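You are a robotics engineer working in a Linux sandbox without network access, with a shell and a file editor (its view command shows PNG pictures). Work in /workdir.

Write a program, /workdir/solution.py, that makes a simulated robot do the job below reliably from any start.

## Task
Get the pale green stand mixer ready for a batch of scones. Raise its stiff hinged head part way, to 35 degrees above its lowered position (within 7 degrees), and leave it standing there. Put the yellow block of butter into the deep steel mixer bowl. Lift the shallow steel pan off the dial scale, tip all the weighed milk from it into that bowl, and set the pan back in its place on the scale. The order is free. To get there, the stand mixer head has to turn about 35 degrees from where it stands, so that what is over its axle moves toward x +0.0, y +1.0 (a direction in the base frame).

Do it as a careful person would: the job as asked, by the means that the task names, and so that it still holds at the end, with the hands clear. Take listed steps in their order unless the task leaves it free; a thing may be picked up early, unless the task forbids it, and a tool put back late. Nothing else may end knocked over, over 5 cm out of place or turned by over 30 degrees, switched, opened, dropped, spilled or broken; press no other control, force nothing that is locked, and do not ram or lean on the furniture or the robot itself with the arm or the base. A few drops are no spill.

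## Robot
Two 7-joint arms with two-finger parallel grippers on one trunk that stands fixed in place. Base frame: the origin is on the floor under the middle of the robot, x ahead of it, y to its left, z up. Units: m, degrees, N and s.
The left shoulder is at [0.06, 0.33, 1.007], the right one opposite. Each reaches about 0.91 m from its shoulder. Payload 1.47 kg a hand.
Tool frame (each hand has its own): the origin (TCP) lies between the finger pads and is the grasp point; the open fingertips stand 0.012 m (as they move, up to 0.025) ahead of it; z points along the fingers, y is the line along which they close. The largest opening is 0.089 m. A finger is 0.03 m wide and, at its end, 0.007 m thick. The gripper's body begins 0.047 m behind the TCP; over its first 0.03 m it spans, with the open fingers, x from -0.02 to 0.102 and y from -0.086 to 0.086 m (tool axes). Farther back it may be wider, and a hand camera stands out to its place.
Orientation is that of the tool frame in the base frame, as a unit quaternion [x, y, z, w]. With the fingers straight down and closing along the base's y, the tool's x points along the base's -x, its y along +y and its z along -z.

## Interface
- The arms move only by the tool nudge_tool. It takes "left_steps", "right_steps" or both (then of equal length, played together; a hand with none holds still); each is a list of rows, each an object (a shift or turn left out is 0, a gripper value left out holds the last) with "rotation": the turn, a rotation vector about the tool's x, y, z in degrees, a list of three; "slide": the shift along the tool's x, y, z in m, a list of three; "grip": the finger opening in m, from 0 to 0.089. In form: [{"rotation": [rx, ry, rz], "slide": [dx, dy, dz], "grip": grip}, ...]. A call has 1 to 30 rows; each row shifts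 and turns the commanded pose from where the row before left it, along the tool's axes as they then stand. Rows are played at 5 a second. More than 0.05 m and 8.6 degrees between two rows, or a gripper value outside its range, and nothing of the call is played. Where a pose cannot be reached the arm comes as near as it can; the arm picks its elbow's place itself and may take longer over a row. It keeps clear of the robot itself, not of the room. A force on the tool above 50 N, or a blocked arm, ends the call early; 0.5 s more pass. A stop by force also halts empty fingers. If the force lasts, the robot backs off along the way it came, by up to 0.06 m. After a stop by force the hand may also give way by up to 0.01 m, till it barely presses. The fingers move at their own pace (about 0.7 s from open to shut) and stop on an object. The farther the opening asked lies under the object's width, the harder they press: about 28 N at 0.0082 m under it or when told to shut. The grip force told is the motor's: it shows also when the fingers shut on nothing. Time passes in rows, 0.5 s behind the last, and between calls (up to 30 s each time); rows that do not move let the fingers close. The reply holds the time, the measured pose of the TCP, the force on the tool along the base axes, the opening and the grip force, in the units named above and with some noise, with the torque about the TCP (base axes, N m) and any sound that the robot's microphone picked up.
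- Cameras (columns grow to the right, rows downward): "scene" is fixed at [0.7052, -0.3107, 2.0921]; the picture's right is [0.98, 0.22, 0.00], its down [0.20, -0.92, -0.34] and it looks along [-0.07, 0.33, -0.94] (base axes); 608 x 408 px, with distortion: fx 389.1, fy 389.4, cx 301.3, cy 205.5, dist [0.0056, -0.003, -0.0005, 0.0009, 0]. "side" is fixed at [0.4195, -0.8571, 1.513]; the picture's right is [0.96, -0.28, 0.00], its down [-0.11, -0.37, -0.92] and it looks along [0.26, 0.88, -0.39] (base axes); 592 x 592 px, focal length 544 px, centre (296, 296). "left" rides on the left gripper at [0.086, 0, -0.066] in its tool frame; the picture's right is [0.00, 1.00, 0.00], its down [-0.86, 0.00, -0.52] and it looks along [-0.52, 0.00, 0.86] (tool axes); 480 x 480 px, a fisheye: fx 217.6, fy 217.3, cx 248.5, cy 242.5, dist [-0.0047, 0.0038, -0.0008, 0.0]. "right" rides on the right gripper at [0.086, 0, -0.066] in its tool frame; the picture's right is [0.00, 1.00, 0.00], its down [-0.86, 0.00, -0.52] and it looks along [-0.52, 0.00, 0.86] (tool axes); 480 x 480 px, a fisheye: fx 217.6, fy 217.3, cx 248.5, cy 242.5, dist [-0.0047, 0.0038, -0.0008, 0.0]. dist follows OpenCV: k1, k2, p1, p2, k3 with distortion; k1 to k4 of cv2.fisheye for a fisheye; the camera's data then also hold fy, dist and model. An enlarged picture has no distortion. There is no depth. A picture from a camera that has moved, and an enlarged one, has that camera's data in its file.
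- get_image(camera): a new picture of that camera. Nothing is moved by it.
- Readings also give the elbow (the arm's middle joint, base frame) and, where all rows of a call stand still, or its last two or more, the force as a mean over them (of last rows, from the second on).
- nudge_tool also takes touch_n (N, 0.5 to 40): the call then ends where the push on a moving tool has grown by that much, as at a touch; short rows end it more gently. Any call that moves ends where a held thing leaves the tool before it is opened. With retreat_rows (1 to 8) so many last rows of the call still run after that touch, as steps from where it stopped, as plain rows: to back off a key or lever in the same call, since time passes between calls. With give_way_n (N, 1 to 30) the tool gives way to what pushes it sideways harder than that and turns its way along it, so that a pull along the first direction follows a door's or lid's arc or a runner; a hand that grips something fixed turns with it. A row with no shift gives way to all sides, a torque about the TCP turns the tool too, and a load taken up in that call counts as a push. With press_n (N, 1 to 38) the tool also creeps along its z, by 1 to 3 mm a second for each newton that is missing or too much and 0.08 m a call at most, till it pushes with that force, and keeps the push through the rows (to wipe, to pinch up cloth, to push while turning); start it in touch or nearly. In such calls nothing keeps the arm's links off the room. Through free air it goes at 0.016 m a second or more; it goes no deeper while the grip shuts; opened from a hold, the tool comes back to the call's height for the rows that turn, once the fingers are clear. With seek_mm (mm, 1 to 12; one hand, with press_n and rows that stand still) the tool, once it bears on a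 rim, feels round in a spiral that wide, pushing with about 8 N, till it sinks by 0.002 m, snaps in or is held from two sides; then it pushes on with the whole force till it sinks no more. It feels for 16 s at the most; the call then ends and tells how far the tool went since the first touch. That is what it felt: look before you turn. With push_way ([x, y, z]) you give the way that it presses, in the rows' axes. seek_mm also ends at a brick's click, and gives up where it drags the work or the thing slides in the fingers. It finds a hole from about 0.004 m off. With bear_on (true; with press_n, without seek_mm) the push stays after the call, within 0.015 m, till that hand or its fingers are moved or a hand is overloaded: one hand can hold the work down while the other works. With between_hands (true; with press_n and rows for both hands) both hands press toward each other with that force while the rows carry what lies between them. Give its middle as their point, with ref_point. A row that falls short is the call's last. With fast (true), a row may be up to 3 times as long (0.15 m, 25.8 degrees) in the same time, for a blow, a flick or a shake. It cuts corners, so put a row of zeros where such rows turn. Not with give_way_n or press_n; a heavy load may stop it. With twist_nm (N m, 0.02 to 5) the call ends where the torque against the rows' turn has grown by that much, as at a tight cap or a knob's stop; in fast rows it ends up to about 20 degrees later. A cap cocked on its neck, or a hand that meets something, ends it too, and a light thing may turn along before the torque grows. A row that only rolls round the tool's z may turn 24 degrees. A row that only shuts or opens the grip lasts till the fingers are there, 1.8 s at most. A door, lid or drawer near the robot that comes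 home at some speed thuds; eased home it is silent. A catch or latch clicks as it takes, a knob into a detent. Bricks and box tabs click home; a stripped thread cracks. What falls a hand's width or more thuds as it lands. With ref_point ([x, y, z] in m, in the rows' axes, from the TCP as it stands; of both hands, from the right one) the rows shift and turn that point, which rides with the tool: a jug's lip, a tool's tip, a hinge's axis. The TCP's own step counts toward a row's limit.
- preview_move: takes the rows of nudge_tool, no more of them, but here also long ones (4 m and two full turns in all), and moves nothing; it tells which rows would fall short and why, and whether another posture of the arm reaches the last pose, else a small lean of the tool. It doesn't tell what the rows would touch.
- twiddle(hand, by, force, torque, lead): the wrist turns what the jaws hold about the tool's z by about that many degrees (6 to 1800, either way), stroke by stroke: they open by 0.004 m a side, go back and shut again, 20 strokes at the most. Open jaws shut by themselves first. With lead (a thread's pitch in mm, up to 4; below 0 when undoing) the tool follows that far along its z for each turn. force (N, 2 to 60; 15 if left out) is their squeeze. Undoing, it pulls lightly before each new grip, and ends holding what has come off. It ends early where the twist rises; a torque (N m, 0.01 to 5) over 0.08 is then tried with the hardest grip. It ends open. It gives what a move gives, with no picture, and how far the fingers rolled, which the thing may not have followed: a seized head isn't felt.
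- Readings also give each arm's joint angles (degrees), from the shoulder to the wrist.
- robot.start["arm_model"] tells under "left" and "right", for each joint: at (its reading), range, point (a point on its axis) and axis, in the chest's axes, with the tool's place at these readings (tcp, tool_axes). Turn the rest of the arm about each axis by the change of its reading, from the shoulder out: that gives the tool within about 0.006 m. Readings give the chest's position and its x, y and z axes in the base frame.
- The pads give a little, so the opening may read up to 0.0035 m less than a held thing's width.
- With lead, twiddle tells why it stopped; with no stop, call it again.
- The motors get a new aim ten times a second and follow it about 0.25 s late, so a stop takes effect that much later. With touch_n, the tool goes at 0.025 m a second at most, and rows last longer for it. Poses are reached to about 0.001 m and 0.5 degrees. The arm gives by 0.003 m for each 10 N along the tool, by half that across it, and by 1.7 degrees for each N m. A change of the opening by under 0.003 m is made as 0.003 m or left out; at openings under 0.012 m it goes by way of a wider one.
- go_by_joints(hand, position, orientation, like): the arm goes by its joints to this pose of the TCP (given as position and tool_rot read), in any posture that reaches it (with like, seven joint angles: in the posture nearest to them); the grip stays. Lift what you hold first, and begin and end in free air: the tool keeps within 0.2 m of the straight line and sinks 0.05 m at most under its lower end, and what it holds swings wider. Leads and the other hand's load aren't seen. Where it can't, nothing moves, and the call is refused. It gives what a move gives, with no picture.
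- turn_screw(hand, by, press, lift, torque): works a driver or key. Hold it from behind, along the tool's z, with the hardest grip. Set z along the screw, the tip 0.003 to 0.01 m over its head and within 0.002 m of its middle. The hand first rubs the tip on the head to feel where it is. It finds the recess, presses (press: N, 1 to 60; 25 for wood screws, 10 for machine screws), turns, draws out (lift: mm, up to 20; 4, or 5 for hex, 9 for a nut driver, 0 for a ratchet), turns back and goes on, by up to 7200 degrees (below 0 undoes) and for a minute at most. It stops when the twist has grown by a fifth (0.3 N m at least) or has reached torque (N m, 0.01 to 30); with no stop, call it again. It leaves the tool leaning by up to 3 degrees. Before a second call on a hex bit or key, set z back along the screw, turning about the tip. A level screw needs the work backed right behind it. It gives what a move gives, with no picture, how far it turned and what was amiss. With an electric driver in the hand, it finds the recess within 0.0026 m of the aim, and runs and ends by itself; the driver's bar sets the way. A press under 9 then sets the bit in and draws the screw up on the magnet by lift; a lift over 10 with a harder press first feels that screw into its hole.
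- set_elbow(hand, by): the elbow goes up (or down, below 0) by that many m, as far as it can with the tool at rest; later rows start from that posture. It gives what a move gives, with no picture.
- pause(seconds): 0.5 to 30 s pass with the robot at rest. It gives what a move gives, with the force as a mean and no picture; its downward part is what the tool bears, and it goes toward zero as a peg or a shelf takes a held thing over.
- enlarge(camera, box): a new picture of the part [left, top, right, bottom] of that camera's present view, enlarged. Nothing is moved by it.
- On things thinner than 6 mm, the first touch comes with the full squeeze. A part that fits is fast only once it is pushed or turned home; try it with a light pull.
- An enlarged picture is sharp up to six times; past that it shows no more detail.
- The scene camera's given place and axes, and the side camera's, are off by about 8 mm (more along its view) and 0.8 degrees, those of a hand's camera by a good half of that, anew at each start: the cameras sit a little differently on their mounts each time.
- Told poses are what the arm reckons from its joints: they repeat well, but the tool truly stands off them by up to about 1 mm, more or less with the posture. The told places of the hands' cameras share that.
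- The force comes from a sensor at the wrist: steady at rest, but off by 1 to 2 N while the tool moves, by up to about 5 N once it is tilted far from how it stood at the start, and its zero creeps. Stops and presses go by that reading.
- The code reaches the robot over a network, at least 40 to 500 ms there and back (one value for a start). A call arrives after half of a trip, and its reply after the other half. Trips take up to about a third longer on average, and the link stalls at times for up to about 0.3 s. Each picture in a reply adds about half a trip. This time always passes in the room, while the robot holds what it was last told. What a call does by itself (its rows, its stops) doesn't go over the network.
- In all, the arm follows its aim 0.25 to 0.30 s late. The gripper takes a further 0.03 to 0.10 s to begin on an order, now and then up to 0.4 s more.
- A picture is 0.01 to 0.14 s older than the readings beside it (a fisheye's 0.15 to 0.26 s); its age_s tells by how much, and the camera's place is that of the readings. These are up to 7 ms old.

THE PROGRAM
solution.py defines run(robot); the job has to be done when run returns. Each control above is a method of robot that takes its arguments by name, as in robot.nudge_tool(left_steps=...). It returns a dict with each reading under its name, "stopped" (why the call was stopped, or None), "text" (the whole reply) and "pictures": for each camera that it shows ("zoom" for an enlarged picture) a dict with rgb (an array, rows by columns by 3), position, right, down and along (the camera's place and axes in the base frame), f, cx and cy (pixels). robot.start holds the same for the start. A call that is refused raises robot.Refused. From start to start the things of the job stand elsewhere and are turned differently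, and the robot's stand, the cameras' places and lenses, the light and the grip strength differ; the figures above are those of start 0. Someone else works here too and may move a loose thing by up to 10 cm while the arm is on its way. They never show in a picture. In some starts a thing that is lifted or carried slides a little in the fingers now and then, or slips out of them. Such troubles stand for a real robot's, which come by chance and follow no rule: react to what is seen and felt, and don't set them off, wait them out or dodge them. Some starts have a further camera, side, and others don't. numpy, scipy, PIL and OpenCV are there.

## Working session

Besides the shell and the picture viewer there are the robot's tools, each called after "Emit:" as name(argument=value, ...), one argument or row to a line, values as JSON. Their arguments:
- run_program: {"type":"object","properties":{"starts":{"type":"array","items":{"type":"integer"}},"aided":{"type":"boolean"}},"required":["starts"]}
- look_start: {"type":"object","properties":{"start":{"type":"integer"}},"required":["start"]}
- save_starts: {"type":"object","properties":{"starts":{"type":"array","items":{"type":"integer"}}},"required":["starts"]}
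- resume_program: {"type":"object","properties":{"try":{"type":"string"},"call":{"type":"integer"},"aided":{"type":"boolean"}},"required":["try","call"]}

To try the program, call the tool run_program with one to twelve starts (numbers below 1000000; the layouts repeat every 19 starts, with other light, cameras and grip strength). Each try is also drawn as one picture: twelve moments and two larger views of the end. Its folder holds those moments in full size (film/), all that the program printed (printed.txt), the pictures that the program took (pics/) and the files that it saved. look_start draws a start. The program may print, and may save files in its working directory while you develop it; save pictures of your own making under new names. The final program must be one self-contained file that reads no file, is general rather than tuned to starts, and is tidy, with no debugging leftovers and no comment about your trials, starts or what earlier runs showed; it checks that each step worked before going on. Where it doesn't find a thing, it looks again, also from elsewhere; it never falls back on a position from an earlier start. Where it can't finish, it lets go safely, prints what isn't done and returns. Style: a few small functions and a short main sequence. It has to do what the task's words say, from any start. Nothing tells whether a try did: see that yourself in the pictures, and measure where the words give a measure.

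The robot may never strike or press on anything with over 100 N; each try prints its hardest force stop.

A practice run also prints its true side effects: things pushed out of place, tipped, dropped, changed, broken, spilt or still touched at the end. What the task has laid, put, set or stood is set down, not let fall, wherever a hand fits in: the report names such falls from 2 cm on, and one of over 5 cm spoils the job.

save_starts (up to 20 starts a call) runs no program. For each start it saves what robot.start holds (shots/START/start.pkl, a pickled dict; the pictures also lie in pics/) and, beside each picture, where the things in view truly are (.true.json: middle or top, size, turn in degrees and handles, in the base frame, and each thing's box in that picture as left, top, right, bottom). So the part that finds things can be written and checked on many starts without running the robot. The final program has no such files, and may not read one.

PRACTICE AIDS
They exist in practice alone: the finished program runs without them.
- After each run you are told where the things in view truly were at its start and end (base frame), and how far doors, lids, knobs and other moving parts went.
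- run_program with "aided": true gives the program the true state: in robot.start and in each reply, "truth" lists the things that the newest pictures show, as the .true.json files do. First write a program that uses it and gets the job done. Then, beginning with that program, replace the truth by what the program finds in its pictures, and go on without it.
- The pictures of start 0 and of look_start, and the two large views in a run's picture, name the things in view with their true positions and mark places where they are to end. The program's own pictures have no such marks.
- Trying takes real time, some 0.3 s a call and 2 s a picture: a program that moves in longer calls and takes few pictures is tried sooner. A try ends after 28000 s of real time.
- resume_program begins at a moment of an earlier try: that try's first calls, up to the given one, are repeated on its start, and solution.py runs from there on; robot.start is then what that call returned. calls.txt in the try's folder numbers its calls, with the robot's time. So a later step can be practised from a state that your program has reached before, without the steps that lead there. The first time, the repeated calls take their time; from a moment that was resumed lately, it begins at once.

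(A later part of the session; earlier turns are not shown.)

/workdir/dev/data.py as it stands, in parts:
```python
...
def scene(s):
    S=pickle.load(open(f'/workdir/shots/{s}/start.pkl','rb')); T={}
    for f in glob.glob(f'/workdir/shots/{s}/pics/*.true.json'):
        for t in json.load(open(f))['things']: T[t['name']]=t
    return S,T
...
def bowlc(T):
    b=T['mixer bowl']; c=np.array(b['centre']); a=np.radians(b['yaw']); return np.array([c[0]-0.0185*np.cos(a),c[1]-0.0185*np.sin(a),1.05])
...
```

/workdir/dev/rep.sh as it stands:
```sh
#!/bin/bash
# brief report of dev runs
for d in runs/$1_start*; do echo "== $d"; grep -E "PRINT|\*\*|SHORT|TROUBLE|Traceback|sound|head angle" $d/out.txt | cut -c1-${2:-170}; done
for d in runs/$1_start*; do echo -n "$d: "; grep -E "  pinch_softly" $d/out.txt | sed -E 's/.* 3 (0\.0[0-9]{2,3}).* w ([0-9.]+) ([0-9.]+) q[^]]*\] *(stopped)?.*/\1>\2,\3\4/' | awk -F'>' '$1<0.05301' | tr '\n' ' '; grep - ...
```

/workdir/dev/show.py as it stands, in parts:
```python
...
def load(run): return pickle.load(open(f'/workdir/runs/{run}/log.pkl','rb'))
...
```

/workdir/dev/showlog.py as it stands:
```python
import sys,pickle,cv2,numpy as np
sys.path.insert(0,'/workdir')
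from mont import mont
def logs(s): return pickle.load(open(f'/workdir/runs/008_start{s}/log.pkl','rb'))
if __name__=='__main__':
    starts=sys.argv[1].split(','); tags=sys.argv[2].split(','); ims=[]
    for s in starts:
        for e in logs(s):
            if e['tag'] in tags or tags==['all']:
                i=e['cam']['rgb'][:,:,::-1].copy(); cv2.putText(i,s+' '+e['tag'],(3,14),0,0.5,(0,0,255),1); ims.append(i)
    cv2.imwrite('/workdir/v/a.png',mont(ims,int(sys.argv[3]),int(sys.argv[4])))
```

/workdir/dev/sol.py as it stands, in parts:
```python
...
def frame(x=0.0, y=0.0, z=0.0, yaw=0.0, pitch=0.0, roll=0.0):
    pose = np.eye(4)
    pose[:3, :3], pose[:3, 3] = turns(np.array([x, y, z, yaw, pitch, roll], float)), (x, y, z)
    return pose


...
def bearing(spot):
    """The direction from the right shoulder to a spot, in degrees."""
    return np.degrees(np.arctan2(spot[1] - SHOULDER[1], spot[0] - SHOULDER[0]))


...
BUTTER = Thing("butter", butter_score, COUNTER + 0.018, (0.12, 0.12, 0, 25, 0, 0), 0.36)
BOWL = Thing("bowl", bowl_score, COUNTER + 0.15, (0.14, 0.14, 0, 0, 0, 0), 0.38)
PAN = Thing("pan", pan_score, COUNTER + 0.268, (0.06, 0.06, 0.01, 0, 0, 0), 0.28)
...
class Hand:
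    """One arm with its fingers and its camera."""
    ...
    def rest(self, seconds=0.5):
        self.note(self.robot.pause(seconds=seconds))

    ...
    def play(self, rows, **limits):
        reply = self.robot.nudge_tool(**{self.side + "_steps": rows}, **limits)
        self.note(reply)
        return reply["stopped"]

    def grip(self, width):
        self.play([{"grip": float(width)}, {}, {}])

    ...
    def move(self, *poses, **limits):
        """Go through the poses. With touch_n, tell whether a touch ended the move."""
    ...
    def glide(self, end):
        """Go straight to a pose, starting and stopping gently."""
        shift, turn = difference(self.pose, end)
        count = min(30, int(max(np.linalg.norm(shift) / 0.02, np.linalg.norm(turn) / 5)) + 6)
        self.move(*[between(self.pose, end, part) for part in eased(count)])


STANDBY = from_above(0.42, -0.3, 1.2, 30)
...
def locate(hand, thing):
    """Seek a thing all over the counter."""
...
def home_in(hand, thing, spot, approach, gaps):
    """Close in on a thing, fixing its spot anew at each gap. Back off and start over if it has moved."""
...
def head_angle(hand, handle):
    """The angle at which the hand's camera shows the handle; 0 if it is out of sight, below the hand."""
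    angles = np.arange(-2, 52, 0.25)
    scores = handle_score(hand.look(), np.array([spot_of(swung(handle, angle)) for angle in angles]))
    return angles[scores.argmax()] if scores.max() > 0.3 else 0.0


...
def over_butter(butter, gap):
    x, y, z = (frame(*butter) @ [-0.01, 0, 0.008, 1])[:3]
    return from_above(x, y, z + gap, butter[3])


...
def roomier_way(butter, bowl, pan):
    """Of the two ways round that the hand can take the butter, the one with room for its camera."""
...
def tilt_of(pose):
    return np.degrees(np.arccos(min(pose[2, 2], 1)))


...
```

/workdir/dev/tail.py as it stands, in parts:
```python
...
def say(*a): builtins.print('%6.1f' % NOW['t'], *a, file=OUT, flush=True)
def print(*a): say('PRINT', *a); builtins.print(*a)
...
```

```bash
cd /workdir; sed -i 's/return angles\[scores.argmax()\] if scores.max() > 0.3 else 0.0/return angles[scores.argmax()] if scores.max() > 0.45 else 0.0/' dev/sol.py; python3 - <<'E'
import pickle
L=pickle.load(open('runs/016_start4/log.pkl','rb'))
for e in L:
    if 'butter' in e['tag'] and 'take' in e['tag']: print(e['t'],e['truth']['butter'])
E
for d in runs/015_*; do echo $d; grep EXP $d/out.txt | cut -c1-200; done; for d in runs/01[23]_*; do echo -n "$d "; grep -E "take_butter" $d/out.txt | grep -E " 3 0\.05[0-9]" | sed -E 's/.* 3 (0\.0[0-9]{2,3}).* F (\[[^]]*\]) w ([0-9.]+) ([0-9.]+) q[^]]*\] *(stopped)?.*/\1>\3,\4\5/' | tr '\n' ' '; echo; done
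```

```text
70.2 {'name': 'butter', 'centre': [0.722, -0.304, 0.918], 'size': [0.1, 0.055, 0.036], 'yaw': 39.0, 'tilt': 0, 'foot_top_z': [0.9, 0.936]}
79.1 {'name': 'butter', 'centre': [0.722, -0.304, 0.918], 'size': [0.1, 0.055, 0.036], 'yaw': 39.0, 'tilt': 0, 'foot_top_z': [0.9, 0.936]}
83.8 {'name': 'butter', 'centre': [0.722, -0.304, 0.918], 'size': [0.1, 0.055, 0.036], 'yaw': 39.0, 'tilt': 0, 'foot_top_z': [0.9, 0.936]}
115.0 {'name': 'butter', 'centre': [0.718, -0.305, 0.918], 'size': [0.1, 0.055, 0.036], 'yaw': 41.0, 'tilt': 0, 'foot_top_z': [0.9, 0.936]}
123.8 {'name': 'butter', 'centre': [0.718, -0.305, 0.918], 'size': [0.1, 0.055, 0.036], 'yaw': 41.0, 'tilt': 0, 'foot_top_z': [0.9, 0.936]}
128.2 {'name': 'butter', 'centre': [0.718, -0.305, 0.918], 'size': [0.1, 0.055, 0.036], 'yaw': 41.0, 'tilt': 0, 'foot_top_z': [0.9, 0.936]}
195.1 {'name': 'butter', 'centre': [0.702, -0.331, 0.918], 'size': [0.1, 0.055, 0.036], 'yaw': 28.0, 'tilt': 0, 'foot_top_z': [0.9, 0.936]}
203.9 {'name': 'butter', 'centre': [0.702, -0.331, 0.918], 'size': [0.1, 0.055, 0.036], 'yaw': 28.0, 'tilt': 0, 'foot_top_z': [0.9, 0.936]}
208.3 {'name': 'butter', 'centre': [0.702, -0.331, 0.918], 'size': [0.1, 0.055, 0.036], 'yaw': 28.0, 'tilt': 0, 'foot_top_z': [0.9, 0.936]}
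runs/015_start11
  42.1 EXP 0.0530 ((0.056, 0.4), (0.0541, 2.2), (0.0541, 2.0), '') ((0.0557, 0.1), (0.0538, 1.8), (0.0538, 2.0), '')
  54.6 EXP 0.0525 ((0.0557, 0.0), (0.0538, 2.5), (0.0538, 2.2), '') ((0.0557, 0.0), (0.0538, 2.8), (0.0538, 2.8), '')
  67.8 EXP 0.0520 ((0.055, 0.1), (0.0531, 3.3), (0.0531, 3.4), '') ((0.0547, 0.1), (0.0531, 3.2), (0.0531, 3.0), '')
  80.7 EXP 0.0515 ((0.0544, 1.2), (0.0528, 4.1), (0.0528, 3.5), '') ((0.0547, 0.3), (0.0528, 4.4), (0.0528, 4.7), '')
  93.4 EXP 0.0510 ((0.0541, 1.4), (0.0525, 5.3), (0.0525, 5.7), '') ((0.0544, 0.9), (0.0525, 5.2), (0.0525, 5.4), '')
 106.4 EXP 0.0505 ((0.0541, 0.9), (0.0518, 5.7), (0.0518, 6.0), '') ((0.0541, 1.8), (0.0518, 6.4), (0.0525, 6.3), '')
 119.4 EXP 0.0500 ((0.0541, 2.2), (0.0515, 8.0), (0.0515, 8.3), '') ((0.0538, 1.8), (0.0518, 6.5), (0.0518, 6.8), '')
runs/015_start15
  46.1 EXP 0.0530 ((0.056, 0.4), (0.0532, 3.5), (0.0532, 3.7), '') ((0.0563, 0.1), (0.0528, 3.9), (0.0532, 3.4), '')
  59.7 EXP 0.0525 ((0.056, 0.1), (0.0532, 0.0), (0.0532, 1.0), 'STOP') ((0.0553, 0.1), (0.0528, 1.2), (0.0528, 0.9), '')
  73.0 EXP 0.0520 ((0.0549, 0.1), (0.0525, 2.1), (0.0525, 1.5), '') ((0.0556, 0.1), (0.0525, 1.7), (0.0525, 2.1), '')
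  86.3 EXP 0.0515 ((0.0542, 0.1), (0.0525, 2.4), (0.0525, 2.2), '') ((0.0542, 0.0), (0.0525, 2.2), (0.0525, 2.9), '')
 100.3 EXP 0.0510 ((0.0539, 0.0), (0.0511, 0.1), (0.0511, 0.2), 'STOP') ((0.0539, 0.0), (0.0511, 0.0), (0.0511, 0.8), '')
runs/015_start17
  42.8 EXP 0.0530 ((0.0561, 0.1), (0.0536, 1.9), (0.0536, 1.9), '') ((0.0555, 0.0), (0.0536, 2.1), (0.0536, 1.6), '')
  56.3 EXP 0.0525 ((0.0555, 0.0), (0.0536, 2.4), (0.0536, 2.4), '') ((0.0555, 0.0), (0.0536, 2.1), (0.0536, 3.0), '')
  69.8 EXP 0.0520 ((0.0552, 0.1), (0.0533, 3.4), (0.0533, 3.0), '') ((0.0549, 0.1), (0.0533, 2.9), (0.0533, 2.8), '')
  83.7 EXP 0.0515 ((0.0542, 0.7), (0.0527, 3.8), (0.0527, 3.5), '') ((0.0549, 0.4), (0.0527, 4.1), (0.0527, 4.0), '')
  97.6 EXP 0.0510 ((0.0539, 1.1), (0.0527, 4.1), (0.0527, 4.1), '') ((0.0539, 1.2), (0.0527, 4.3), (0.0527, 4.0), '')
 111.4 EXP 0.0505 ((0.0539, 1.9), (0.0524, 5.3), (0.0524, 5.6), '') ((0.0536, 1.6), (0.0524, 5.0), (0.0524, 4.9), '')
 125.8 EXP 0.0500 ((0.0527, 0.3), (0.0515, 4.3), (0.0515, 4.0), '') ((0.0536, 0.1), (0.0515, 4.6), (0.0515, 4.7), '')
runs/015_start26
  42.2 EXP 0.0530 ((0.056, 0.5), (0.054, 2.0), (0.054, 1.4), '') ((0.0556, 0.1), (0.0536, 1.7), (0.0536, 2.4), '')
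  55.4 EXP 0.0525 ((0.0556, 0.1), (0.0536, 2.1), (0.0536, 2.2), '') ((0.0556, 0.0), (0.0536, 2.5), (0.0536, 2.6), '')
  69.2 EXP 0.0520 ((0.0552, 0.1), (0.0528, 4.8), (0.0528, 4.0), '') ((0.0548, 0.5), (0.0528, 2.7), (0.0528, 3.9), 'STOP')
  83.3 EXP 0.0515 ((0.0548, 0.0), (0.0528, 4.0), (0.0528, 3.7), '') ((0.0548, 0.4), (0.0524, 4.3), (0.0524, 5.2), '')
  98.0 EXP 0.0510 ((0.0548, 0.6), (0.0524, 4.5), (0.0524, 4.5), '') ((0.0548, 0.2), (0.0528, 4.9), (0.0528, 4.5), '')
 112.3 EXP 0.0505 ((0.054, 1.4), (0.052, 6.4), (0.052, 6.8), '') ((0.0536, 1.5), (0.052, 6.0), (0.052, 6.5), '')
 126.0 EXP 0.0500 ((0.0536, 1.9), (0.0516, 7.7), (0.0516, 8.1), '') ((0.0528, 3.4), (0.0516, 7.7), (0.0516, 7.2), '')
runs/015_start34
  75.2 EXP 0.0530 ((0.0559, 0.1), (0.0541, 1.8), (0.0541, 2.0), '') ((0.0557, 0.1), (0.0536, 2.0), (0.0536, 2.5), '')
  87.2 EXP 0.0525 ((0.0557, 0.1), (0.0536, 2.3), (0.0536, 2.8), '') ((0.0557, 0.0), (0.0536, 2.0), (0.0536, 2.3), '')
  99.1 EXP 0.0520 ((0.0552, 0.0), (0.0531, 3.3), (0.0531, 2.9), '') ((0.0552, 0.1), (0.0531, 2.3), (0.0531, 3.1), '')
 111.4 EXP 0.0515 ((0.0545, 0.8), (0.0529, 3.5), (0.0529, 3.6), '') ((0.0547, 0.4), (0.0529, 4.3), (0.0529, 4.5), '')
 123.7 EXP 0.0510 ((0.0541, 1.5), (0.0529, 4.0), (0.0529, 4.0), '') ((0.0541, 1.1), (0.0529, 4.4), (0.0529, 4.4), '')
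 136.0 EXP 0.0505 ((0.0541, 1.1), (0.0524, 5.9), (0.0524, 5.9), '') ((0.0541, 1.2), (0.052, 6.2), (0.052, 6.6), '')
 148.3 EXP 0.0500 ((0.0536, 1.6), (0.052, 5.8), (0.052, 6.4), '') ((0.0536, 1.8), (0.052, 6.1), (0.052, 6.2), '')
runs/015_start4
  46.5 EXP 0.0530 ((0.056, 0.6), (0.0531, 2.5), (0.0531, 3.0), '') ((0.0563, 0.0), (0.0531, 3.2), (0.0531, 3.0), '')
  60.7 EXP 0.0525 ((0.056, 0.0), (0.0531, 3.2), (0.0531, 3.4), '') ((0.0552, 0.1), (0.0531, 3.3), (0.0531, 2.8), '')
  75.5 EXP 0.0520 ((0.0552, 0.0), (0.0531, 3.7), (0.0531, 3.0), 'STOP') ((0.0547, 0.0), (0.052, 0.6), (0.052, 1.2), 'STOP')
  89.7 EXP 0.0515 ((0.0541, 0.0), (0.0515, 1.9), (0.0515, 2.0), '') ((0.0547, 0.2), (0.0509, 4.1), (0.0509, 3.9), '')
 103.9 EXP 0.0510 ((0.0536, 0.0), (0.0515, 1.9), (0.0515, 2.1), '') ((0.0544, 0.0), (0.0515, 2.4), (0.0515, 2.5), '')
 118.4 EXP 0.0505 ((0.0531, 0.1), (0.0512, 1.3), (0.0512, 1.7), 'STOP') ((0.0531, 0.1), (0.0509, 1.8), (0.0512, 1.7), '')
 132.9 EXP 0.0500 ((0.0528, 0.1), (0.0504, 3.6), (0.0504, 3.7), '') ((0.0531, 0.1), (0.0509, 0.8), (0.0509, 1.3), 'STOP')
runs/012_start0 0.0572>0.0567,0.1 0.0540>0.0542,1.6 0.051>0.0524,4.6 
runs/012_start1 0.0572>0.0568,0.1 0.0540>0.0544,1.1 0.051>0.0524,4.7 0.0572>0.0568,0.1 0.0540>0.0544,1.1 0.051>0.0529,4.6 
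runs/012_start14 0.0572>0.057,0.7 0.0540>0.0542,1.1 0.051>0.0525,5.3 
runs/013_start11 0.0572>0.057,0.1 0.0540>0.0544,1.7 0.051>0.0525,5.3 
runs/013_start15 0.0572>0.0567,0.0 0.0540>0.0542,1.4 0.051>0.0525,0.1stopped 
runs/013_start17 0.0572>0.0567,0.0 0.0540>0.0542,0.4 0.051>0.0527,3.5 
runs/013_start2 0.0572>0.0568,0.1 0.0540>0.0543,1.4 0.051>0.0528,3.9 
runs/013_start3 0.0572>0.0572,0.1 0.0540>0.0543,1.0 0.051>0.0528,4.9 
runs/013_start4 0.0572>0.0568,0.8 0.0540>0.0544,1.3 0.051>0.0525,6.0 
runs/013_start6 0.0572>0.0572,0.3 0.0540>0.0543,1.0 0.051>0.0528,4.3 0.0572>0.0568,0.1 0.0540>0.0543,1.5 0.051>0.0524,4.7 
runs/013_start8 0.0572>0.0567,0.0 0.0540>0.0544,0.9 0.051>0.0527,4.9 
```

```bash
cd /workdir; cat > dev/x3.py <<'E'

def run(robot):
    hand = Hand(robot, "right")
    bowl, butter, pan = (locate(hand, thing) for thing in (BOWL, BUTTER, PAN))
    butter[3] = roomier_way(butter, bowl, pan)
    hand.glide(STANDBY)
    butter = home_in(hand, BUTTER, butter, over_butter, (0.19, 0.04, 0))
    base = hand.pose
    def steps(ws, row={}, **kw):
        out = ''
        for w in ws:
            st = hand.play([{"grip": float(w), **row}, {}, {}], **kw)
            out += ' %.1f>%.1f,%.1f%s' % (w * 1e3, hand.width * 1e3, hand.squeeze, 'S' * bool(st))
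        return out
    def probe(c):
        for _ in range(12):
            steps([c + .0053, c + .0022, c - .0009]); f = hand.squeeze; hand.rest(); f = (f + hand.squeeze) / 2
            if f > 0.55: return c
            c -= 0.0006
        return c
    c = 0.055
    for k in range(18):
        v = 'TDT'[k % 3] if k < 12 else 'TD'[k % 2]
        hand.grip(c + .0084)
        if v == 'T': hand.move(base @ frame(z=-0.017))
        steps([c + .0053, c + .0022])
        o = steps([c - .0009, c - .004]); hand.rest(); o += ' rest %.1f' % hand.squeeze
        hand.grip(c + .0084)
        hand.move(base)
        n = probe(c)
        say('EXP', v, '%.1f' % (c * 1e3), o, 'DENT %.1f' % ((c - n) * 1e3) if n < c else '')
        c = n
        if c < 0.042: break
    hand.grip(0.07)
E
cat dev/sol.py dev/x3.py dev/tail.py > solution.py
```

```text
(no output)
```

Emit:
run_program(
  starts=[15,4,18],
  aided=true,
)

```text
start 15: the program ran to its end; ended at 402 s after 290 calls; force stops 0; side effects: butter broken; picture: runs/017_start15/film.png
truly, at the start (base frame, m): stand mixer head middle [0.544, 0.28, 1.186], turned to -0.0 degrees (shut 0.0, open 50.0); butter middle [0.516, -0.324, 0.918], turned -132.0 degrees; mixer bowl middle [0.537, -0.08, 0.975], turned -41.0 degrees; scale pan middle [0.872, -0.088, 1.147], turned -180.0 degrees; stand mixer speed dial middle [0.617, 0.355, 1.189], turned to 0.0 degrees (shut 0.0, open 120.0); stand mixer beater middle [0.545, 0.2, 1.032], turned to 0.0 degrees (shut 0.0, open 180.0); stand mixer middle [0.545, 0.27, 1.013], turned 0.0 degrees
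truly, at the end (base frame, m): stand mixer head middle [0.544, 0.28, 1.186], turned to -0.0 degrees (shut 0.0, open 50.0); butter middle [0.552, -0.359, 0.918], turned -131.0 degrees; mixer bowl middle [0.537, -0.08, 0.975], turned -41.0 degrees; scale pan middle [0.872, -0.088, 1.147], turned -180.0 degrees; stand mixer speed dial middle [0.617, 0.355, 1.189], turned to 0.0 degrees (shut 0.0, open 120.0); stand mixer beater middle [0.545, 0.2, 1.032], turned to 0.0 degrees (shut 0.0, open 180.0); stand mixer middle [0.545, 0.27, 1.013], turned 0.0 degrees; dial scale middle [0.851, -0.067, 0.998], turned -135.0 degrees; dial scale needle middle [0.791, -0.008, 1.007], turned to 9.0 degrees (shut -60.0, open 380.0)
truly, parts that move: stand mixer head turns from 0 (shut) to 50 (open) degrees: -0 at the start, -0 to -0 on the way, -0 at the end; stand mixer speed dial turns from 0 (shut) to 120 (open) degrees: 0 at the start, 0 to 0 on the way, 0 at the end; stand mixer beater turns from 0 (shut) to 180 (open) degrees: 0 at the start, 0 to 0 on the way, 0 at the end; dial scale cradle slides from -2 (shut) to 16 (open) mm: 0.4 at the start, 0.4 to 0.4 on the way, 0.4 at the end; dial scale needle turns from -60 (shut) to 380 (open) degrees: 9 at the start, 9 to 9 on the way, 9 at the end

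start 4: the program ran to its end; ended at 390 s after 259 calls; force stops 0; side effects: butter broken; picture: runs/017_start4/film.png
truly, at the start (base frame, m): stand mixer head middle [0.544, 0.33, 1.186], turned to -0.0 degrees (shut 0.0, open 50.0); butter middle [0.722, -0.304, 0.918], turned 39.0 degrees; mixer bowl middle [0.519, -0.027, 0.975], turned -44.0 degrees; scale pan middle [0.872, -0.038, 1.147], turned -180.0 degrees; stand mixer speed dial middle [0.617, 0.405, 1.189], turned to 0.0 degrees (shut 0.0, open 120.0); stand mixer beater middle [0.545, 0.25, 1.032], turned to 0.0 degrees (shut 0.0, open 180.0); stand mixer middle [0.545, 0.32, 1.013], turned 0.0 degrees
truly, at the end (base frame, m): stand mixer head middle [0.544, 0.33, 1.186], turned to -0.0 degrees (shut 0.0, open 50.0); butter middle [0.794, -0.287, 0.918], turned 42.0 degrees; mixer bowl middle [0.519, -0.027, 0.975], turned -44.0 degrees; scale pan middle [0.872, -0.038, 1.147], turned -180.0 degrees; dial scale middle [0.851, -0.017, 0.998], turned -135.0 degrees; stand mixer speed dial middle [0.617, 0.405, 1.189], turned to 0.0 degrees (shut 0.0, open 120.0); stand mixer beater middle [0.545, 0.25, 1.032], turned to 0.0 degrees (shut 0.0, open 180.0); dial scale cradle middle [0.872, -0.038, 1.12], slid to 0.0004 (shut -0.002, open 0.016); stand mixer middle [0.545, 0.32, 1.013], turned 0.0 degrees
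truly, parts that move: stand mixer head turns from 0 (shut) to 50 (open) degrees: -0 at the start, -0 to -0 on the way, -0 at the end; stand mixer speed dial turns from 0 (shut) to 120 (open) degrees: 0 at the start, 0 to 0 on the way, 0 at the end; stand mixer beater turns from 0 (shut) to 180 (open) degrees: 0 at the start, 0 to 0 on the way, 0 at the end; dial scale cradle slides from -2 (shut) to 16 (open) mm: 0.4 at the start, 0.4 to 0.4 on the way, 0.4 at the end

start 18: the program ran to its end; ended at 386 s after 279 calls; force stops 0; side effects: butter broken; picture: runs/017_start18/film.png
truly, at the start (base frame, m): stand mixer head middle [0.544, 0.33, 1.186], turned to -0.0 degrees (shut 0.0, open 50.0); butter middle [0.519, -0.215, 0.918], turned 149.0 degrees; mixer bowl middle [0.501, -0.005, 0.975], turned 85.0 degrees; scale pan middle [0.872, -0.038, 1.147], turned -180.0 degrees; stand mixer speed dial middle [0.617, 0.405, 1.189], turned to 0.0 degrees (shut 0.0, open 120.0); stand mixer beater middle [0.545, 0.25, 1.032], turned to 0.0 degrees (shut 0.0, open 180.0); stand mixer middle [0.545, 0.32, 1.013], turned 0.0 degrees
truly, at the end (base frame, m): stand mixer head middle [0.544, 0.33, 1.186], turned to -0.0 degrees (shut 0.0, open 50.0); butter middle [0.467, -0.286, 0.918], turned 150.0 degrees; mixer bowl middle [0.501, -0.005, 0.975], turned 85.0 degrees; scale pan middle [0.872, -0.038, 1.147], turned -180.0 degrees; stand mixer speed dial middle [0.617, 0.405, 1.189], turned to 0.0 degrees (shut 0.0, open 120.0); stand mixer beater middle [0.545, 0.25, 1.032], turned to 0.0 degrees (shut 0.0, open 180.0); stand mixer middle [0.545, 0.32, 1.013], turned 0.0 degrees
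truly, parts that move: stand mixer head turns from 0 (shut) to 50 (open) degrees: -0 at the start, -0 to -0 on the way, -0 at the end; stand mixer speed dial turns from 0 (shut) to 120 (open) degrees: 0 at the start, 0 to 0 on the way, 0 at the end; stand mixer beater turns from 0 (shut) to 180 (open) degrees: 0 at the start, 0 to 0 on the way, 0 at the end; dial scale cradle slides from -2 (shut) to 16 (open) mm: 0.4 at the start, 0.4 to 0.4 on the way, 0.4 at the end
```

```bash
cd /workdir; for d in runs/017_*; do echo $d; grep -E "EXP|\*\*" $d/out.txt | cut -c1-150; done
```

```text
runs/017_start15
  27.1   ** butter world [ 0.516 -0.324  0.918] -> [ 0.553 -0.359  0.918] yaw -132.0 tilt 0 tcp [ 0.508 -0.33   0.966]
  67.9 EXP T 55.0  54.1>54.2,0.7 51.0>52.2,6.1 rest 5.8 
  90.1 EXP D 55.0  54.1>54.2,0.4 51.0>52.5,5.3 rest 4.9 DENT 0.6
 111.7 EXP T 54.4  53.5>53.6,0.3 50.4>51.1,3.9 rest 3.9 DENT 0.6
 134.2 EXP T 53.8  52.9>52.8,0.7 49.8>51.1,4.6 rest 4.4 DENT 0.6
 150.5 EXP D 53.2  52.3>52.8,0.9 49.2>50.4,7.1 rest 6.5 
 167.1 EXP T 53.2  52.3>51.4,3.7 49.2>50.8,6.4 rest 6.0 
 184.7 EXP T 53.2  52.3>52.5,2.0 49.2>50.4,6.1 rest 6.3 
 200.4 EXP D 53.2  52.3>51.4,3.6 49.2>50.8,5.9 rest 6.3 
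 217.6 EXP T 53.2  52.3>52.5,1.5 49.2>50.4,6.3 rest 5.9 
 240.3 EXP T 53.2  52.3>52.8,1.1 49.2>50.4,6.9 rest 7.6 DENT 0.6
 256.6 EXP D 52.6  51.7>52.2,1.8 48.6>50.4,7.1 rest 7.0 
 278.7 EXP T 52.6  51.7>52.2,0.1S 48.6>49.7,4.6 rest 4.8 DENT 0.6
 296.1 EXP T 52.0  51.1>51.4,1.1 48.0>49.7,5.4 rest 5.3 
 323.3 EXP D 52.0  51.1>51.1,1.2 48.0>49.3,5.0 rest 5.4 DENT 1.2
 345.5 EXP T 50.8  49.9>50.4,1.4 46.8>47.9,5.6 rest 6.1 DENT 0.6
 366.8 EXP D 50.2  49.3>49.3,0.0S 46.2>47.3,5.1 rest 4.7 DENT 0.6
 383.8 EXP T 49.6  48.7>48.6,0.8 45.6>46.9,5.8 rest 6.0 
 400.1 EXP D 49.6  48.7>49.3,0.3 45.6>47.3,5.1 rest 5.2 
runs/017_start18
  24.3   ** butter world [ 0.519 -0.215  0.918] -> [ 0.467 -0.285  0.918] yaw 150.0 tilt 0 tcp [ 0.514 -0.21   0.966]
  70.5 EXP T 55.0  54.1>54.5,0.9 51.0>52.4,5.1 rest 4.6 DENT 0.6
  86.5 EXP D 54.4  53.5>53.6,1.7 50.4>52.0,5.7 rest 6.7 
 108.9 EXP T 54.4  53.5>53.1,0.1S 50.4>51.5,3.1 rest 3.5 DENT 0.6
 130.9 EXP T 53.8  52.9>53.1,0.9 49.8>51.3,4.9 rest 4.8 DENT 0.6
 147.0 EXP D 53.2  52.3>52.9,0.9 49.2>50.8,5.2 rest 5.6 
 163.9 EXP T 53.2  52.3>52.9,1.2 49.2>50.8,5.3 rest 5.5 
 180.7 EXP T 53.2  52.3>51.3,3.2 49.2>50.8,6.2 rest 6.6 
 196.7 EXP D 53.2  52.3>52.9,0.7 49.2>50.8,5.4 rest 5.2 
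 213.6 EXP T 53.2  52.3>52.9,0.4 49.2>50.8,5.4 rest 5.2 
 236.2 EXP T 53.2  52.3>52.9,0.9 49.2>50.8,5.1 rest 5.1 DENT 0.6
 252.2 EXP D 52.6  51.7>52.0,0.7 48.6>49.9,5.2 rest 5.1 
 274.4 EXP T 52.6  51.7>52.0,1.1 48.6>49.9,6.5 rest 6.1 DENT 0.6
 291.5 EXP T 52.0  51.1>51.3,1.9 48.0>49.7,6.4 rest 6.4 
 307.7 EXP D 52.0  51.1>51.3,0.0S 48.0>49.7,5.7 rest 5.6 
 330.1 EXP T 52.0  51.1>51.5,1.0 48.0>49.7,5.1 rest 5.3 DENT 0.6
 346.1 EXP D 51.4  50.5>50.8,2.4 47.4>49.2,6.2 rest 6.4 
 363.0 EXP T 51.4  50.5>52.9,0.1S 47.4>49.2,4.7 rest 4.7 
 384.6 EXP D 51.4  50.5>50.8,0.7 47.4>48.8,5.4 rest 5.5 DENT 0.6
runs/017_start4
  26.0   ** butter world [ 0.722 -0.304  0.918] -> [ 0.794 -0.29   0.918] yaw 41.0 tilt 0 tcp [ 0.713 -0.309  0.966]
  71.4 EXP T 55.0  54.1>54.4,3.8 51.0>53.1,8.7 rest 8.7 
  88.7 EXP D 55.0  54.1>55.2,7.1S 51.0>53.6,8.3S rest 6.9 
 107.5 EXP T 55.0  54.1>54.4,0.8 51.0>52.5,7.1 rest 6.4 
 125.9 EXP T 55.0  54.1>54.4,0.4 51.0>51.5,1.2S rest 1.1 
 144.7 EXP D 55.0  54.1>54.4,1.3 51.0>52.5,3.1S rest 2.5 
 164.2 EXP T 55.0  54.1>54.1,0.1 51.0>51.5,1.2S rest 2.0 
 182.3 EXP T 55.0  54.1>54.1,0.1 51.0>53.1,0.0S rest 2.2 
 199.7 EXP D 55.0  54.1>54.7,0.8 51.0>52.5,3.7 rest 4.3 
 218.6 EXP T 55.0  54.1>54.4,0.1 51.0>50.9,3.7 rest 3.4 
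 236.3 EXP T 55.0  54.1>53.6,0.4 51.0>51.2,1.8 rest 1.8 
 252.9 EXP D 55.0  54.1>54.4,1.8 51.0>52.0,3.6 rest 4.0 
 271.2 EXP T 55.0  54.1>54.1,0.0 51.0>51.2,2.0S rest 1.7 
 289.0 EXP T 55.0  54.1>53.6,0.1 51.0>51.2,0.9 rest 1.0 
 306.0 EXP D 55.0  54.1>54.1,0.0 51.0>51.2,3.0 rest 3.0 
 324.1 EXP T 55.0  54.1>53.6,0.1 51.0>51.5,2.4 rest 2.0 
 340.9 EXP D 55.0  54.1>54.1,1.2 51.0>51.5,4.2 rest 3.5 
 369.6 EXP T 55.0  54.1>54.4,0.1 51.0>51.2,1.6 rest 1.9 DENT 1.2
 387.3 EXP D 53.8  52.9>53.1,1.7 49.8>51.2,4.4S rest 4.4 
```

```bash
cd /workdir; awk '$1>55 && $1<130' runs/017_start4/out.txt | sed -E 's/ q \[[^]]*\]//; s/(0\.[0-9]{4})[0-9]+/\1/' | cut -c1-150; grep -E "take_butter" runs/013_start15/out.txt | sed -E 's/ q \[[^]]*\]//; s/(0\.[0-9]{4})[0-9]+/\1/' | cut -c1-190 | tail -12
```

```text
  55.8     3 0.0603 at [0.7833, -0.2949, 0.9424] F [0.5, -0.3, -0.2] w 0.06 0.2   
  57.2     3 0.0572 at [0.7835, -0.2951, 0.9427] F [0.6, -0.6, 0.2] w 0.0573 0.4   
  58.6     3 0.0541 at [0.7832, -0.2951, 0.9431] F [-0.5, -0.2, 0.3] w 0.0544 3.8   
  60.7     3 0.0510 at [0.7831, -0.2951, 0.9432] F [0.6, 0.1, 2.4] w 0.0531 8.7   
  63.6     3 0.0634 at [0.7832, -0.295, 0.9425] F [0.1, 0.1, -0.4] w 0.0627 0.1   
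  64.6     1  at [0.7862, -0.294, 0.9268] F [-0.6, -0.3, 2.1] w 0.0627 0.1   
  66.0     3 0.0603 at [0.7868, -0.2938, 0.927] F [-0.1, 0.8, 0.8] w 0.06 0.1   
  67.4     3 0.0572 at [0.7861, -0.2932, 0.9271] F [0.4, 2.5, 2.1] w 0.0576 1.2   
  70.1     3 0.0541 at [0.7856, -0.2957, 0.9274] F [1.2, 0.8, 1.1] w 0.0547 10.4 stopped in row 3 (right hand): the held thing left the tool; the comm
  71.4 EXP T 55.0  54.1>54.4,3.8 51.0>53.1,8.7 rest 8.7 
  73.0     3 0.0634 at [0.7857, -0.2957, 0.9272] F [0.1, 0.2, -0.3] w 0.0632 0.0   
  74.4     3 0.0603 at [0.7857, -0.2957, 0.9272] F [0.0, 0.2, -0.3] w 0.06 0.0   
  75.8     3 0.0572 at [0.7857, -0.2957, 0.9273] F [0.3, 0.3, -0.2] w 0.0573 0.3   
  77.8     3 0.0541 at [0.7863, -0.2957, 0.9274] F [-0.3, -0.1, 0.6] w 0.0552 7.1 stopped in row 3 (right hand): the held thing left the tool; the com
  78.7     3 0.0510 at [0.7859, -0.2958, 0.9279] F [-0.6, 0.1, 0.7] w 0.0536 8.3 stopped in row 1 (right hand): the held thing left the tool; the comm
  81.6     3 0.0634 at [0.7854, -0.2955, 0.9281] F [-0.2, 0.2, -0.4] w 0.0637 0.0   
  82.6     1  at [0.7864, -0.2943, 0.9266] F [-0.3, -0.4, 0.3] w 0.0637 0.1   
  84.0     3 0.0603 at [0.7863, -0.2942, 0.9269] F [-0.3, 0.8, 0.9] w 0.0608 0.4   
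  85.4     3 0.0572 at [0.7862, -0.2938, 0.9274] F [-0.1, 0.5, 2.2] w 0.0573 1.1   
  87.4     3 0.0541 at [0.786, -0.2941, 0.9276] F [0.9, 0.2, 1.1] w 0.0552 3.6 stopped in row 3 (right hand): the held thing left the tool; the comman
  88.7 EXP D 55.0  54.1>55.2,7.1S 51.0>53.6,8.3S rest 6.9 
  90.3     3 0.0634 at [0.7859, -0.294, 0.9277] F [-0.1, 0.0, -0.4] w 0.0627 0.0   
  91.5     1  at [0.7833, -0.2943, 0.9423] F [-0.1, -0.2, -0.1] w 0.0627 0.0   
  92.9     3 0.0603 at [0.7834, -0.2941, 0.9427] F [-0.2, -0.2, -0.5] w 0.06 0.1   
  94.3     3 0.0572 at [0.7834, -0.2942, 0.9427] F [0.1, -0.3, -0.2] w 0.0568 0.2   
  95.7     3 0.0541 at [0.7833, -0.2944, 0.9429] F [0.1, -0.2, 0.2] w 0.0544 0.8   
  97.8     3 0.0510 at [0.7832, -0.2944, 0.9434] F [0.2, 0.1, 2.1] w 0.0525 7.1   
 100.7     3 0.0634 at [0.7832, -0.2944, 0.9425] F [-0.1, 0.1, -0.3] w 0.0632 0.1   
 101.7     1  at [0.7862, -0.295, 0.9276] F [-0.4, -0.1, -0.2] w 0.0632 0.1   
 103.1     3 0.0603 at [0.7861, -0.2942, 0.9272] F [-0.1, -0.1, 0.9] w 0.06 0.0   
 104.5     3 0.0572 at [0.7859, -0.2938, 0.9275] F [-0.6, 0.9, 0.7] w 0.0573 0.8   
 106.3     3 0.0541 at [0.7863, -0.2955, 0.9276] F [0.7, -1.1, 2.2] w 0.0552 2.2 stopped in row 3 (right hand): the held thing left the tool; the comm
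 107.5 EXP T 55.0  54.1>54.4,0.8 51.0>52.5,7.1 rest 6.4 
 109.2     3 0.0634 at [0.7866, -0.2956, 0.9275] F [0.2, 0.0, -0.3] w 0.0632 0.0   
 110.3     1  at [0.7826, -0.2943, 0.9432] F [0.2, 0.4, -0.3] w 0.0632 0.0   
 111.7     3 0.0603 at [0.7828, -0.2944, 0.9436] F [-0.1, 0.6, -0.4] w 0.0605 0.1   
 113.1     3 0.0572 at [0.7828, -0.2945, 0.9437] F [0.3, -0.1, -0.3] w 0.0573 0.1   
 114.5     3 0.0541 at [0.7828, -0.2948, 0.9437] F [0.6, -0.9, 0.2] w 0.0544 0.4   
 116.5     3 0.0510 at [0.783, -0.2942, 0.943] F [0.6, 0.5, 0.0] w 0.0515 1.2 stopped in row 3 (right hand): the held thing left the tool; the command
 119.4     3 0.0634 at [0.783, -0.2942, 0.943] F [0.2, 0.2, -0.4] w 0.0637 0.0   
 120.4     1  at [0.7863, -0.2945, 0.9271] F [0.0, 0.1, 0.3] w 0.0637 0.2   
 121.8     3 0.0603 at [0.7858, -0.2942, 0.9268] F [-0.2, 0.8, 0.7] w 0.0608 0.2   
 123.2     3 0.0572 at [0.7861, -0.2942, 0.9272] F [-0.8, 1.0, 2.3] w 0.0573 0.9   
 124.6     3 0.0541 at [0.7854, -0.2937, 0.9276] F [-1.1, 1.1, 3.0] w 0.0547 1.3   
 125.9 EXP T 55.0  54.1>54.4,0.4 51.0>51.5,1.2S rest 1.1 
 127.9     3 0.0634 at [0.7861, -0.2943, 0.9265] F [-0.4, -0.3, 0.2] w 0.0637 0.0   
 129.3     3 0.0603 at [0.786, -0.2941, 0.9269] F [0.1, 0.4, 0.7] w 0.0608 0.8   
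  68.0 SEE find<home_in<take_butter<put_butter butter [ 0.515 -0.322  0.918 49.341  0.     0.   ] err [-1.4  1.9  0.   1.3] score 0.60
  75.4    home_in<take_butter<put_butter 4  at [0.5055, -0.333, 0.9657] F [-0.5, 0.1, 0.7] w 0.0889 0.1   
  76.6 SEE find<home_in<take_butter<put_butter butter [ 0.516 -0.321  0.918 48.785  0.     0.   ] err [0.3 2.7 0.  0.8] score 0.73
  79.5    home_in<take_butter<put_butter 1  at [0.5063, -0.333, 0.9259] F [-0.3, 0.1, 0.7] w 0.0889 0.0   
  80.6 SEE find<home_in<take_butter<put_butter butter [ 0.517 -0.321  0.918 48.779  0.     0.   ] err [1.  3.1 0.  0.8] score 0.53
  82.9    take_butter<put_butter 3 0.0634 at [0.5064, -0.3329, 0.926] F [-0.1, -0.2, 0.7] w 0.0626 0.1   
  84.2    take_butter<put_butter 3 0.0603 at [0.5064, -0.3329, 0.926] F [-0.4, -0.1, 0.6] w 0.0598 0.2   
  85.6    take_butter<put_butter 3 0.0572 at [0.5064, -0.3329, 0.926] F [-0.1, 0.0, 0.7] w 0.0567 0.0   
  86.9    take_butter<put_butter 3 0.0540 at [0.5065, -0.333, 0.9262] F [0.6, -0.5, 1.6] w 0.0542 1.4   
  88.5    take_butter<put_butter 3 0.051 at [0.5064, -0.3329, 0.9261] F [-0.1, -0.6, 0.2] w 0.0525 0.1 stopped in row 3 (right hand): the held thing left the tool; the commanded pose is now 
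  89.8    take_butter<put_butter 3 0.0479 at [0.5064, -0.3328, 0.9264] F [0.2, -0.7, 1.1] w 0.0493 4.4   
  93.3    rise<take_butter<put_butter 14  at [0.5067, -0.3335, 1.1498] F [0.0, -0.4, -1.8] w 0.0493 4.3   
```

View /workdir/runs/017_start4/film.png

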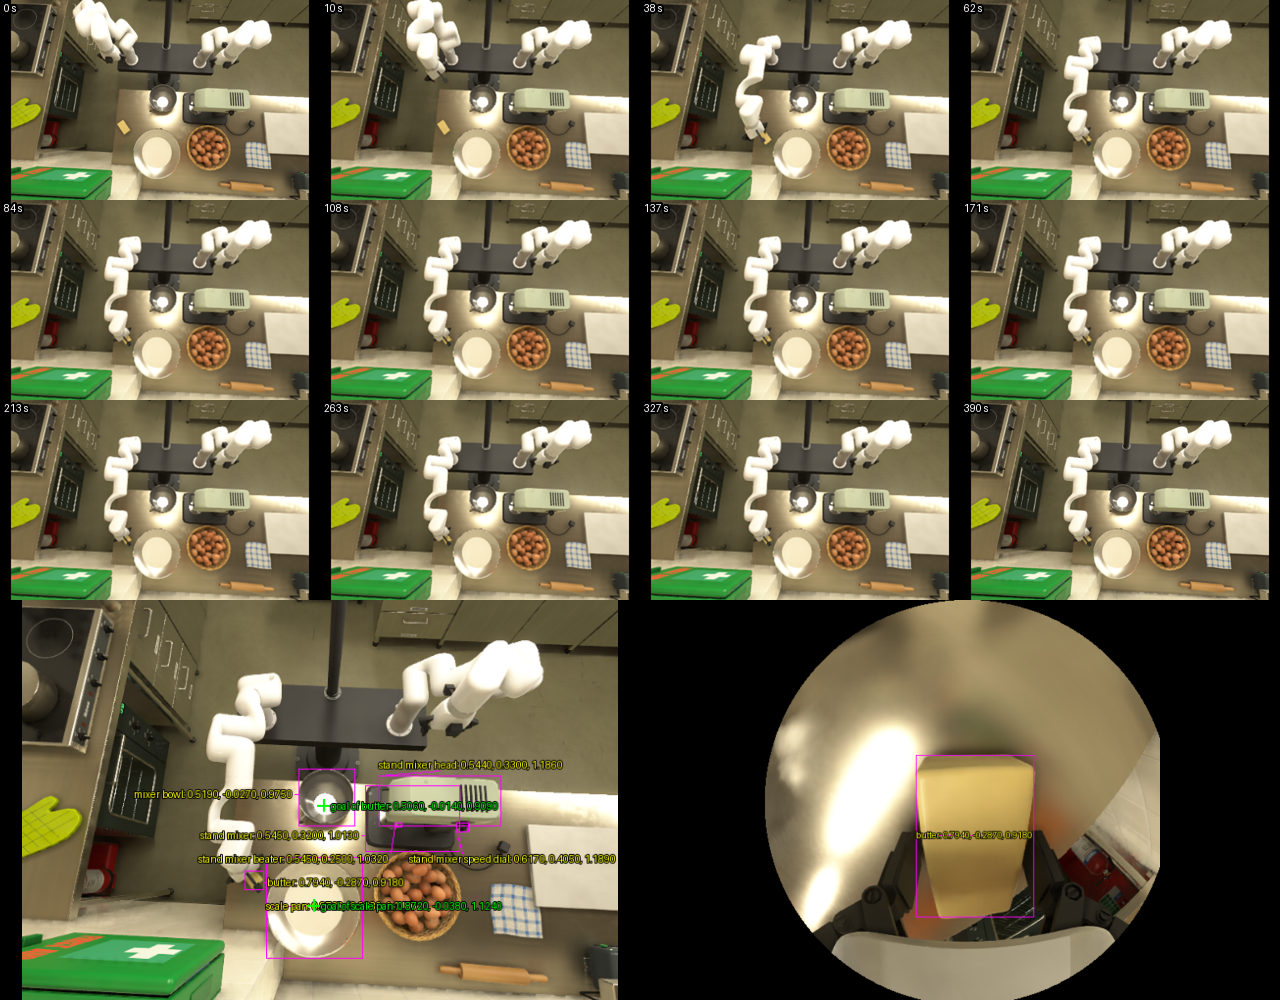

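```bash
cd /workdir/dev; cat > t19.py <<'E'
from data import *
for s in range(19):
    S,T=scene(s); b=T['butter']; sp=np.r_[b['centre'],b['yaw'],0,0]
    sp[3]=roomier_way(sp,np.r_[bowlc(T),0,0,0],np.r_[T['scale pan']['centre'],0,0,0])
    o=[]
    for d in (0,.05,.1):
        q=sp.copy(); a=np.radians(bearing(q)); q[:2]+=d*np.array([np.cos(a),np.sin(a)])
        p=over_butter(q,0); o.append('%2.0f/%3.0f'%(tilt_of(-p),np.degrees(np.arcsin(p[2,1]))))
    print(s,b['centre'],sp[3],'bear %.0f'%bearing(sp),o, T['mixer bowl']['centre'])
E
python3 t19.py; ./rep.sh 016 2>/dev/null | head -1; cd ..; dev/rep.sh 016 | cut -c1-160
```

```text
0 [0.726, -0.314, 0.918] 32.0 bear 1 [' 0/  0', ' 7/  4', '18/  9'] [0.528, 0.027, 0.975]
1 [0.717, -0.385, 0.918] 21.0 bear -5 [' 0/  0', ' 5/  2', '16/  7'] [0.505, -0.087, 0.975]
2 [0.596, -0.333, 0.918] -16.0 bear -0 [' 0/  0', ' 0/  0', ' 0/  0'] [0.516, -0.064, 0.975]
3 [0.639, -0.271, 0.918] -6.0 bear 6 [' 0/  0', ' 0/  0', ' 0/  0'] [0.537, 0.043, 0.975]
4 [0.722, -0.304, 0.918] 39.0 bear 2 [' 0/  0', ' 6/  4', '17/ 10'] [0.519, -0.027, 0.975]
5 [0.492, -0.323, 0.918] 10.0 bear 1 [' 0/  0', ' 0/  0', ' 0/  0'] [0.583, -0.061, 0.975]
6 [0.661, -0.29, 0.918] -33.0 bear 4 [' 0/  0', ' 0/  0', ' 4/ -2'] [0.562, -0.07, 0.975]
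7 [0.445, -0.27, 0.918] 70.0 bear 9 [' 0/  0', ' 0/  0', ' 0/  0'] [0.534, -0.013, 0.975]
8 [0.718, -0.283, 0.918] -101.0 bear 4 [' 0/  0', ' 8/ -8', '19/-18'] [0.524, -0.136, 0.975]
9 [0.571, -0.317, 0.918] 83.0 bear 1 [' 0/  0', ' 0/  0', ' 0/  0'] [0.539, -0.064, 0.975]
10 [0.58, -0.283, 0.918] 42.0 bear 5 [' 0/  0', ' 0/  0', ' 0/  0'] [0.517, -0.044, 0.975]
11 [0.356, -0.104, 0.918] 102.0 bear 37 [' 0/  0', ' 0/  0', ' 0/  0'] [0.538, 0.063, 0.975]
12 [0.559, -0.328, 0.918] 72.0 bear 0 [' 0/  0', ' 0/  0', ' 0/  0'] [0.535, -0.055, 0.975]
13 [0.454, -0.29, 0.918] 30.0 bear 6 [' 0/  0', ' 0/  0', ' 0/  0'] [0.553, -0.081, 0.975]
14 [0.456, -0.321, 0.918] 65.0 bear 1 [' 0/  0', ' 0/  0', ' 0/  0'] [0.501, -0.064, 0.975]
15 [0.516, -0.324, 0.918] 48.0 bear 1 [' 0/  0', ' 0/  0', ' 0/  0'] [0.537, -0.08, 0.975]
16 [0.467, -0.291, 0.918] -34.0 bear 5 [' 0/  0', ' 0/  0', ' 0/  0'] [0.536, -0.091, 0.975]
17 [0.496, -0.195, 0.918] 19.0 bear 17 [' 0/  0', ' 0/  0', ' 0/  0'] [0.524, 0.006, 0.975]
18 [0.519, -0.215, 0.918] -31.0 bear 14 [' 0/  0', ' 0/  0', ' 0/  0'] [0.501, -0.005, 0.975]
== runs/016_start*
== runs/016_start1
  34.5 SEE head angle 34.5 true 34.9
 112.0   ** butter in hand [ 0.011 -0.001  0.008] -> [ 0.013 -0.     0.011] yaw -152.0 tilt 16 tcp [ 0.502 -0.099  0.952]
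 170.9   ** scale pan in hand [0.    0.087 0.102] -> [-0.     0.092  0.1  ] yaw -175.0 tilt 9 tcp [ 0.396 -0.291  1.143]
== runs/016_start11
  32.8 SEE head angle 34.75 true 34.4
 106.2   ** butter in hand [ 0.008 -0.     0.009] -> [0.012 0.001 0.012] yaw -139.0 tilt 16 tcp [0.521 0.067 0.949]
 172.7   ** scale pan in hand [0.006 0.089 0.101] -> [0.012 0.092 0.098] yaw 160.0 tilt 65 tcp [0.428 0.004 1.267]
== runs/016_start15
  35.0 SEE head angle 34.75 true 34.8
 124.8   ** butter in hand [0.01  0.001 0.008] -> [0.013 0.001 0.012] yaw -150.0 tilt 16 tcp [ 0.501 -0.079  0.949]
== runs/016_start18
  35.3 SEE head angle 35.0 true 35.2
 137.3   ** butter in hand [ 0.008 -0.001  0.009] -> [ 0.012 -0.     0.01 ] yaw -145.0 tilt 16 tcp [ 0.48  -0.037  0.949]
== runs/016_start34
  18.2 TROUBLE home_in<raise_head the handle is not where it was
  44.6 TROUBLE home_in<raise_head the handle is not where it was
  70.4 TROUBLE home_in<raise_head the handle is not where it was
  82.4 PRINT Not done: raising the mixer head (the handle is not where it was)
 145.2   ** butter in hand [0.008 0.001 0.008] -> [0.012 0.001 0.011] yaw -150.0 tilt 16 tcp [ 0.501 -0.077  0.948]
== runs/016_start4
  37.3 SEE head angle 34.25 true 34.3
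  94.2 TROUBLE rise<take_butter<put_butter stopped in row 8 (right hand): the held thing left the tool; the commanded pose is now the measured one
 174.2 TROUBLE rise<take_butter<put_butter stopped in row 10 (right hand): the held thing left the tool; the commanded pose is now the measured one
runs/016_start1: 0.053>0.0536,1.5 0.0523>0.0529,3.9  [-1.4  0.8] score 0.59 
runs/016_start11: 0.053>0.0541,1.8 0.0523>0.0531,3.1  [ 6.8 -0.9] score 0.66 
runs/016_start15: 0.053>0.0528,0.3stopped 0.0523>0.0528,0.0 0.0516>0.0508,3.0  [-6.2 -0.9] score 0.52  [-6.3 -0.6] score 0.51 
runs/016_start18: 0.053>0.0536,2.1 0.0523>0.0529,0.7stopped 0.0516>0.0515,0.0stopped 0.0509>0.0515,1.5 0.0502>0.0513,2.2stopped 0.0525>0.0529,0.1 0.0494>0.0504,
runs/016_start34: 0.053>0.0536,2.2 0.0523>0.0531,3.0  [-4.  -1.6] score 0.54 
runs/016_start4: 0.053>0.0531,3.4 0.053>0.0552,0.1stopped 0.0523>0.0528,0.7 0.0516>0.0541,0.0stopped 0.0509>0.0512,1.9 0.0502>0.0509,2.1 0.0525>0.0528,0.0 0.049
```

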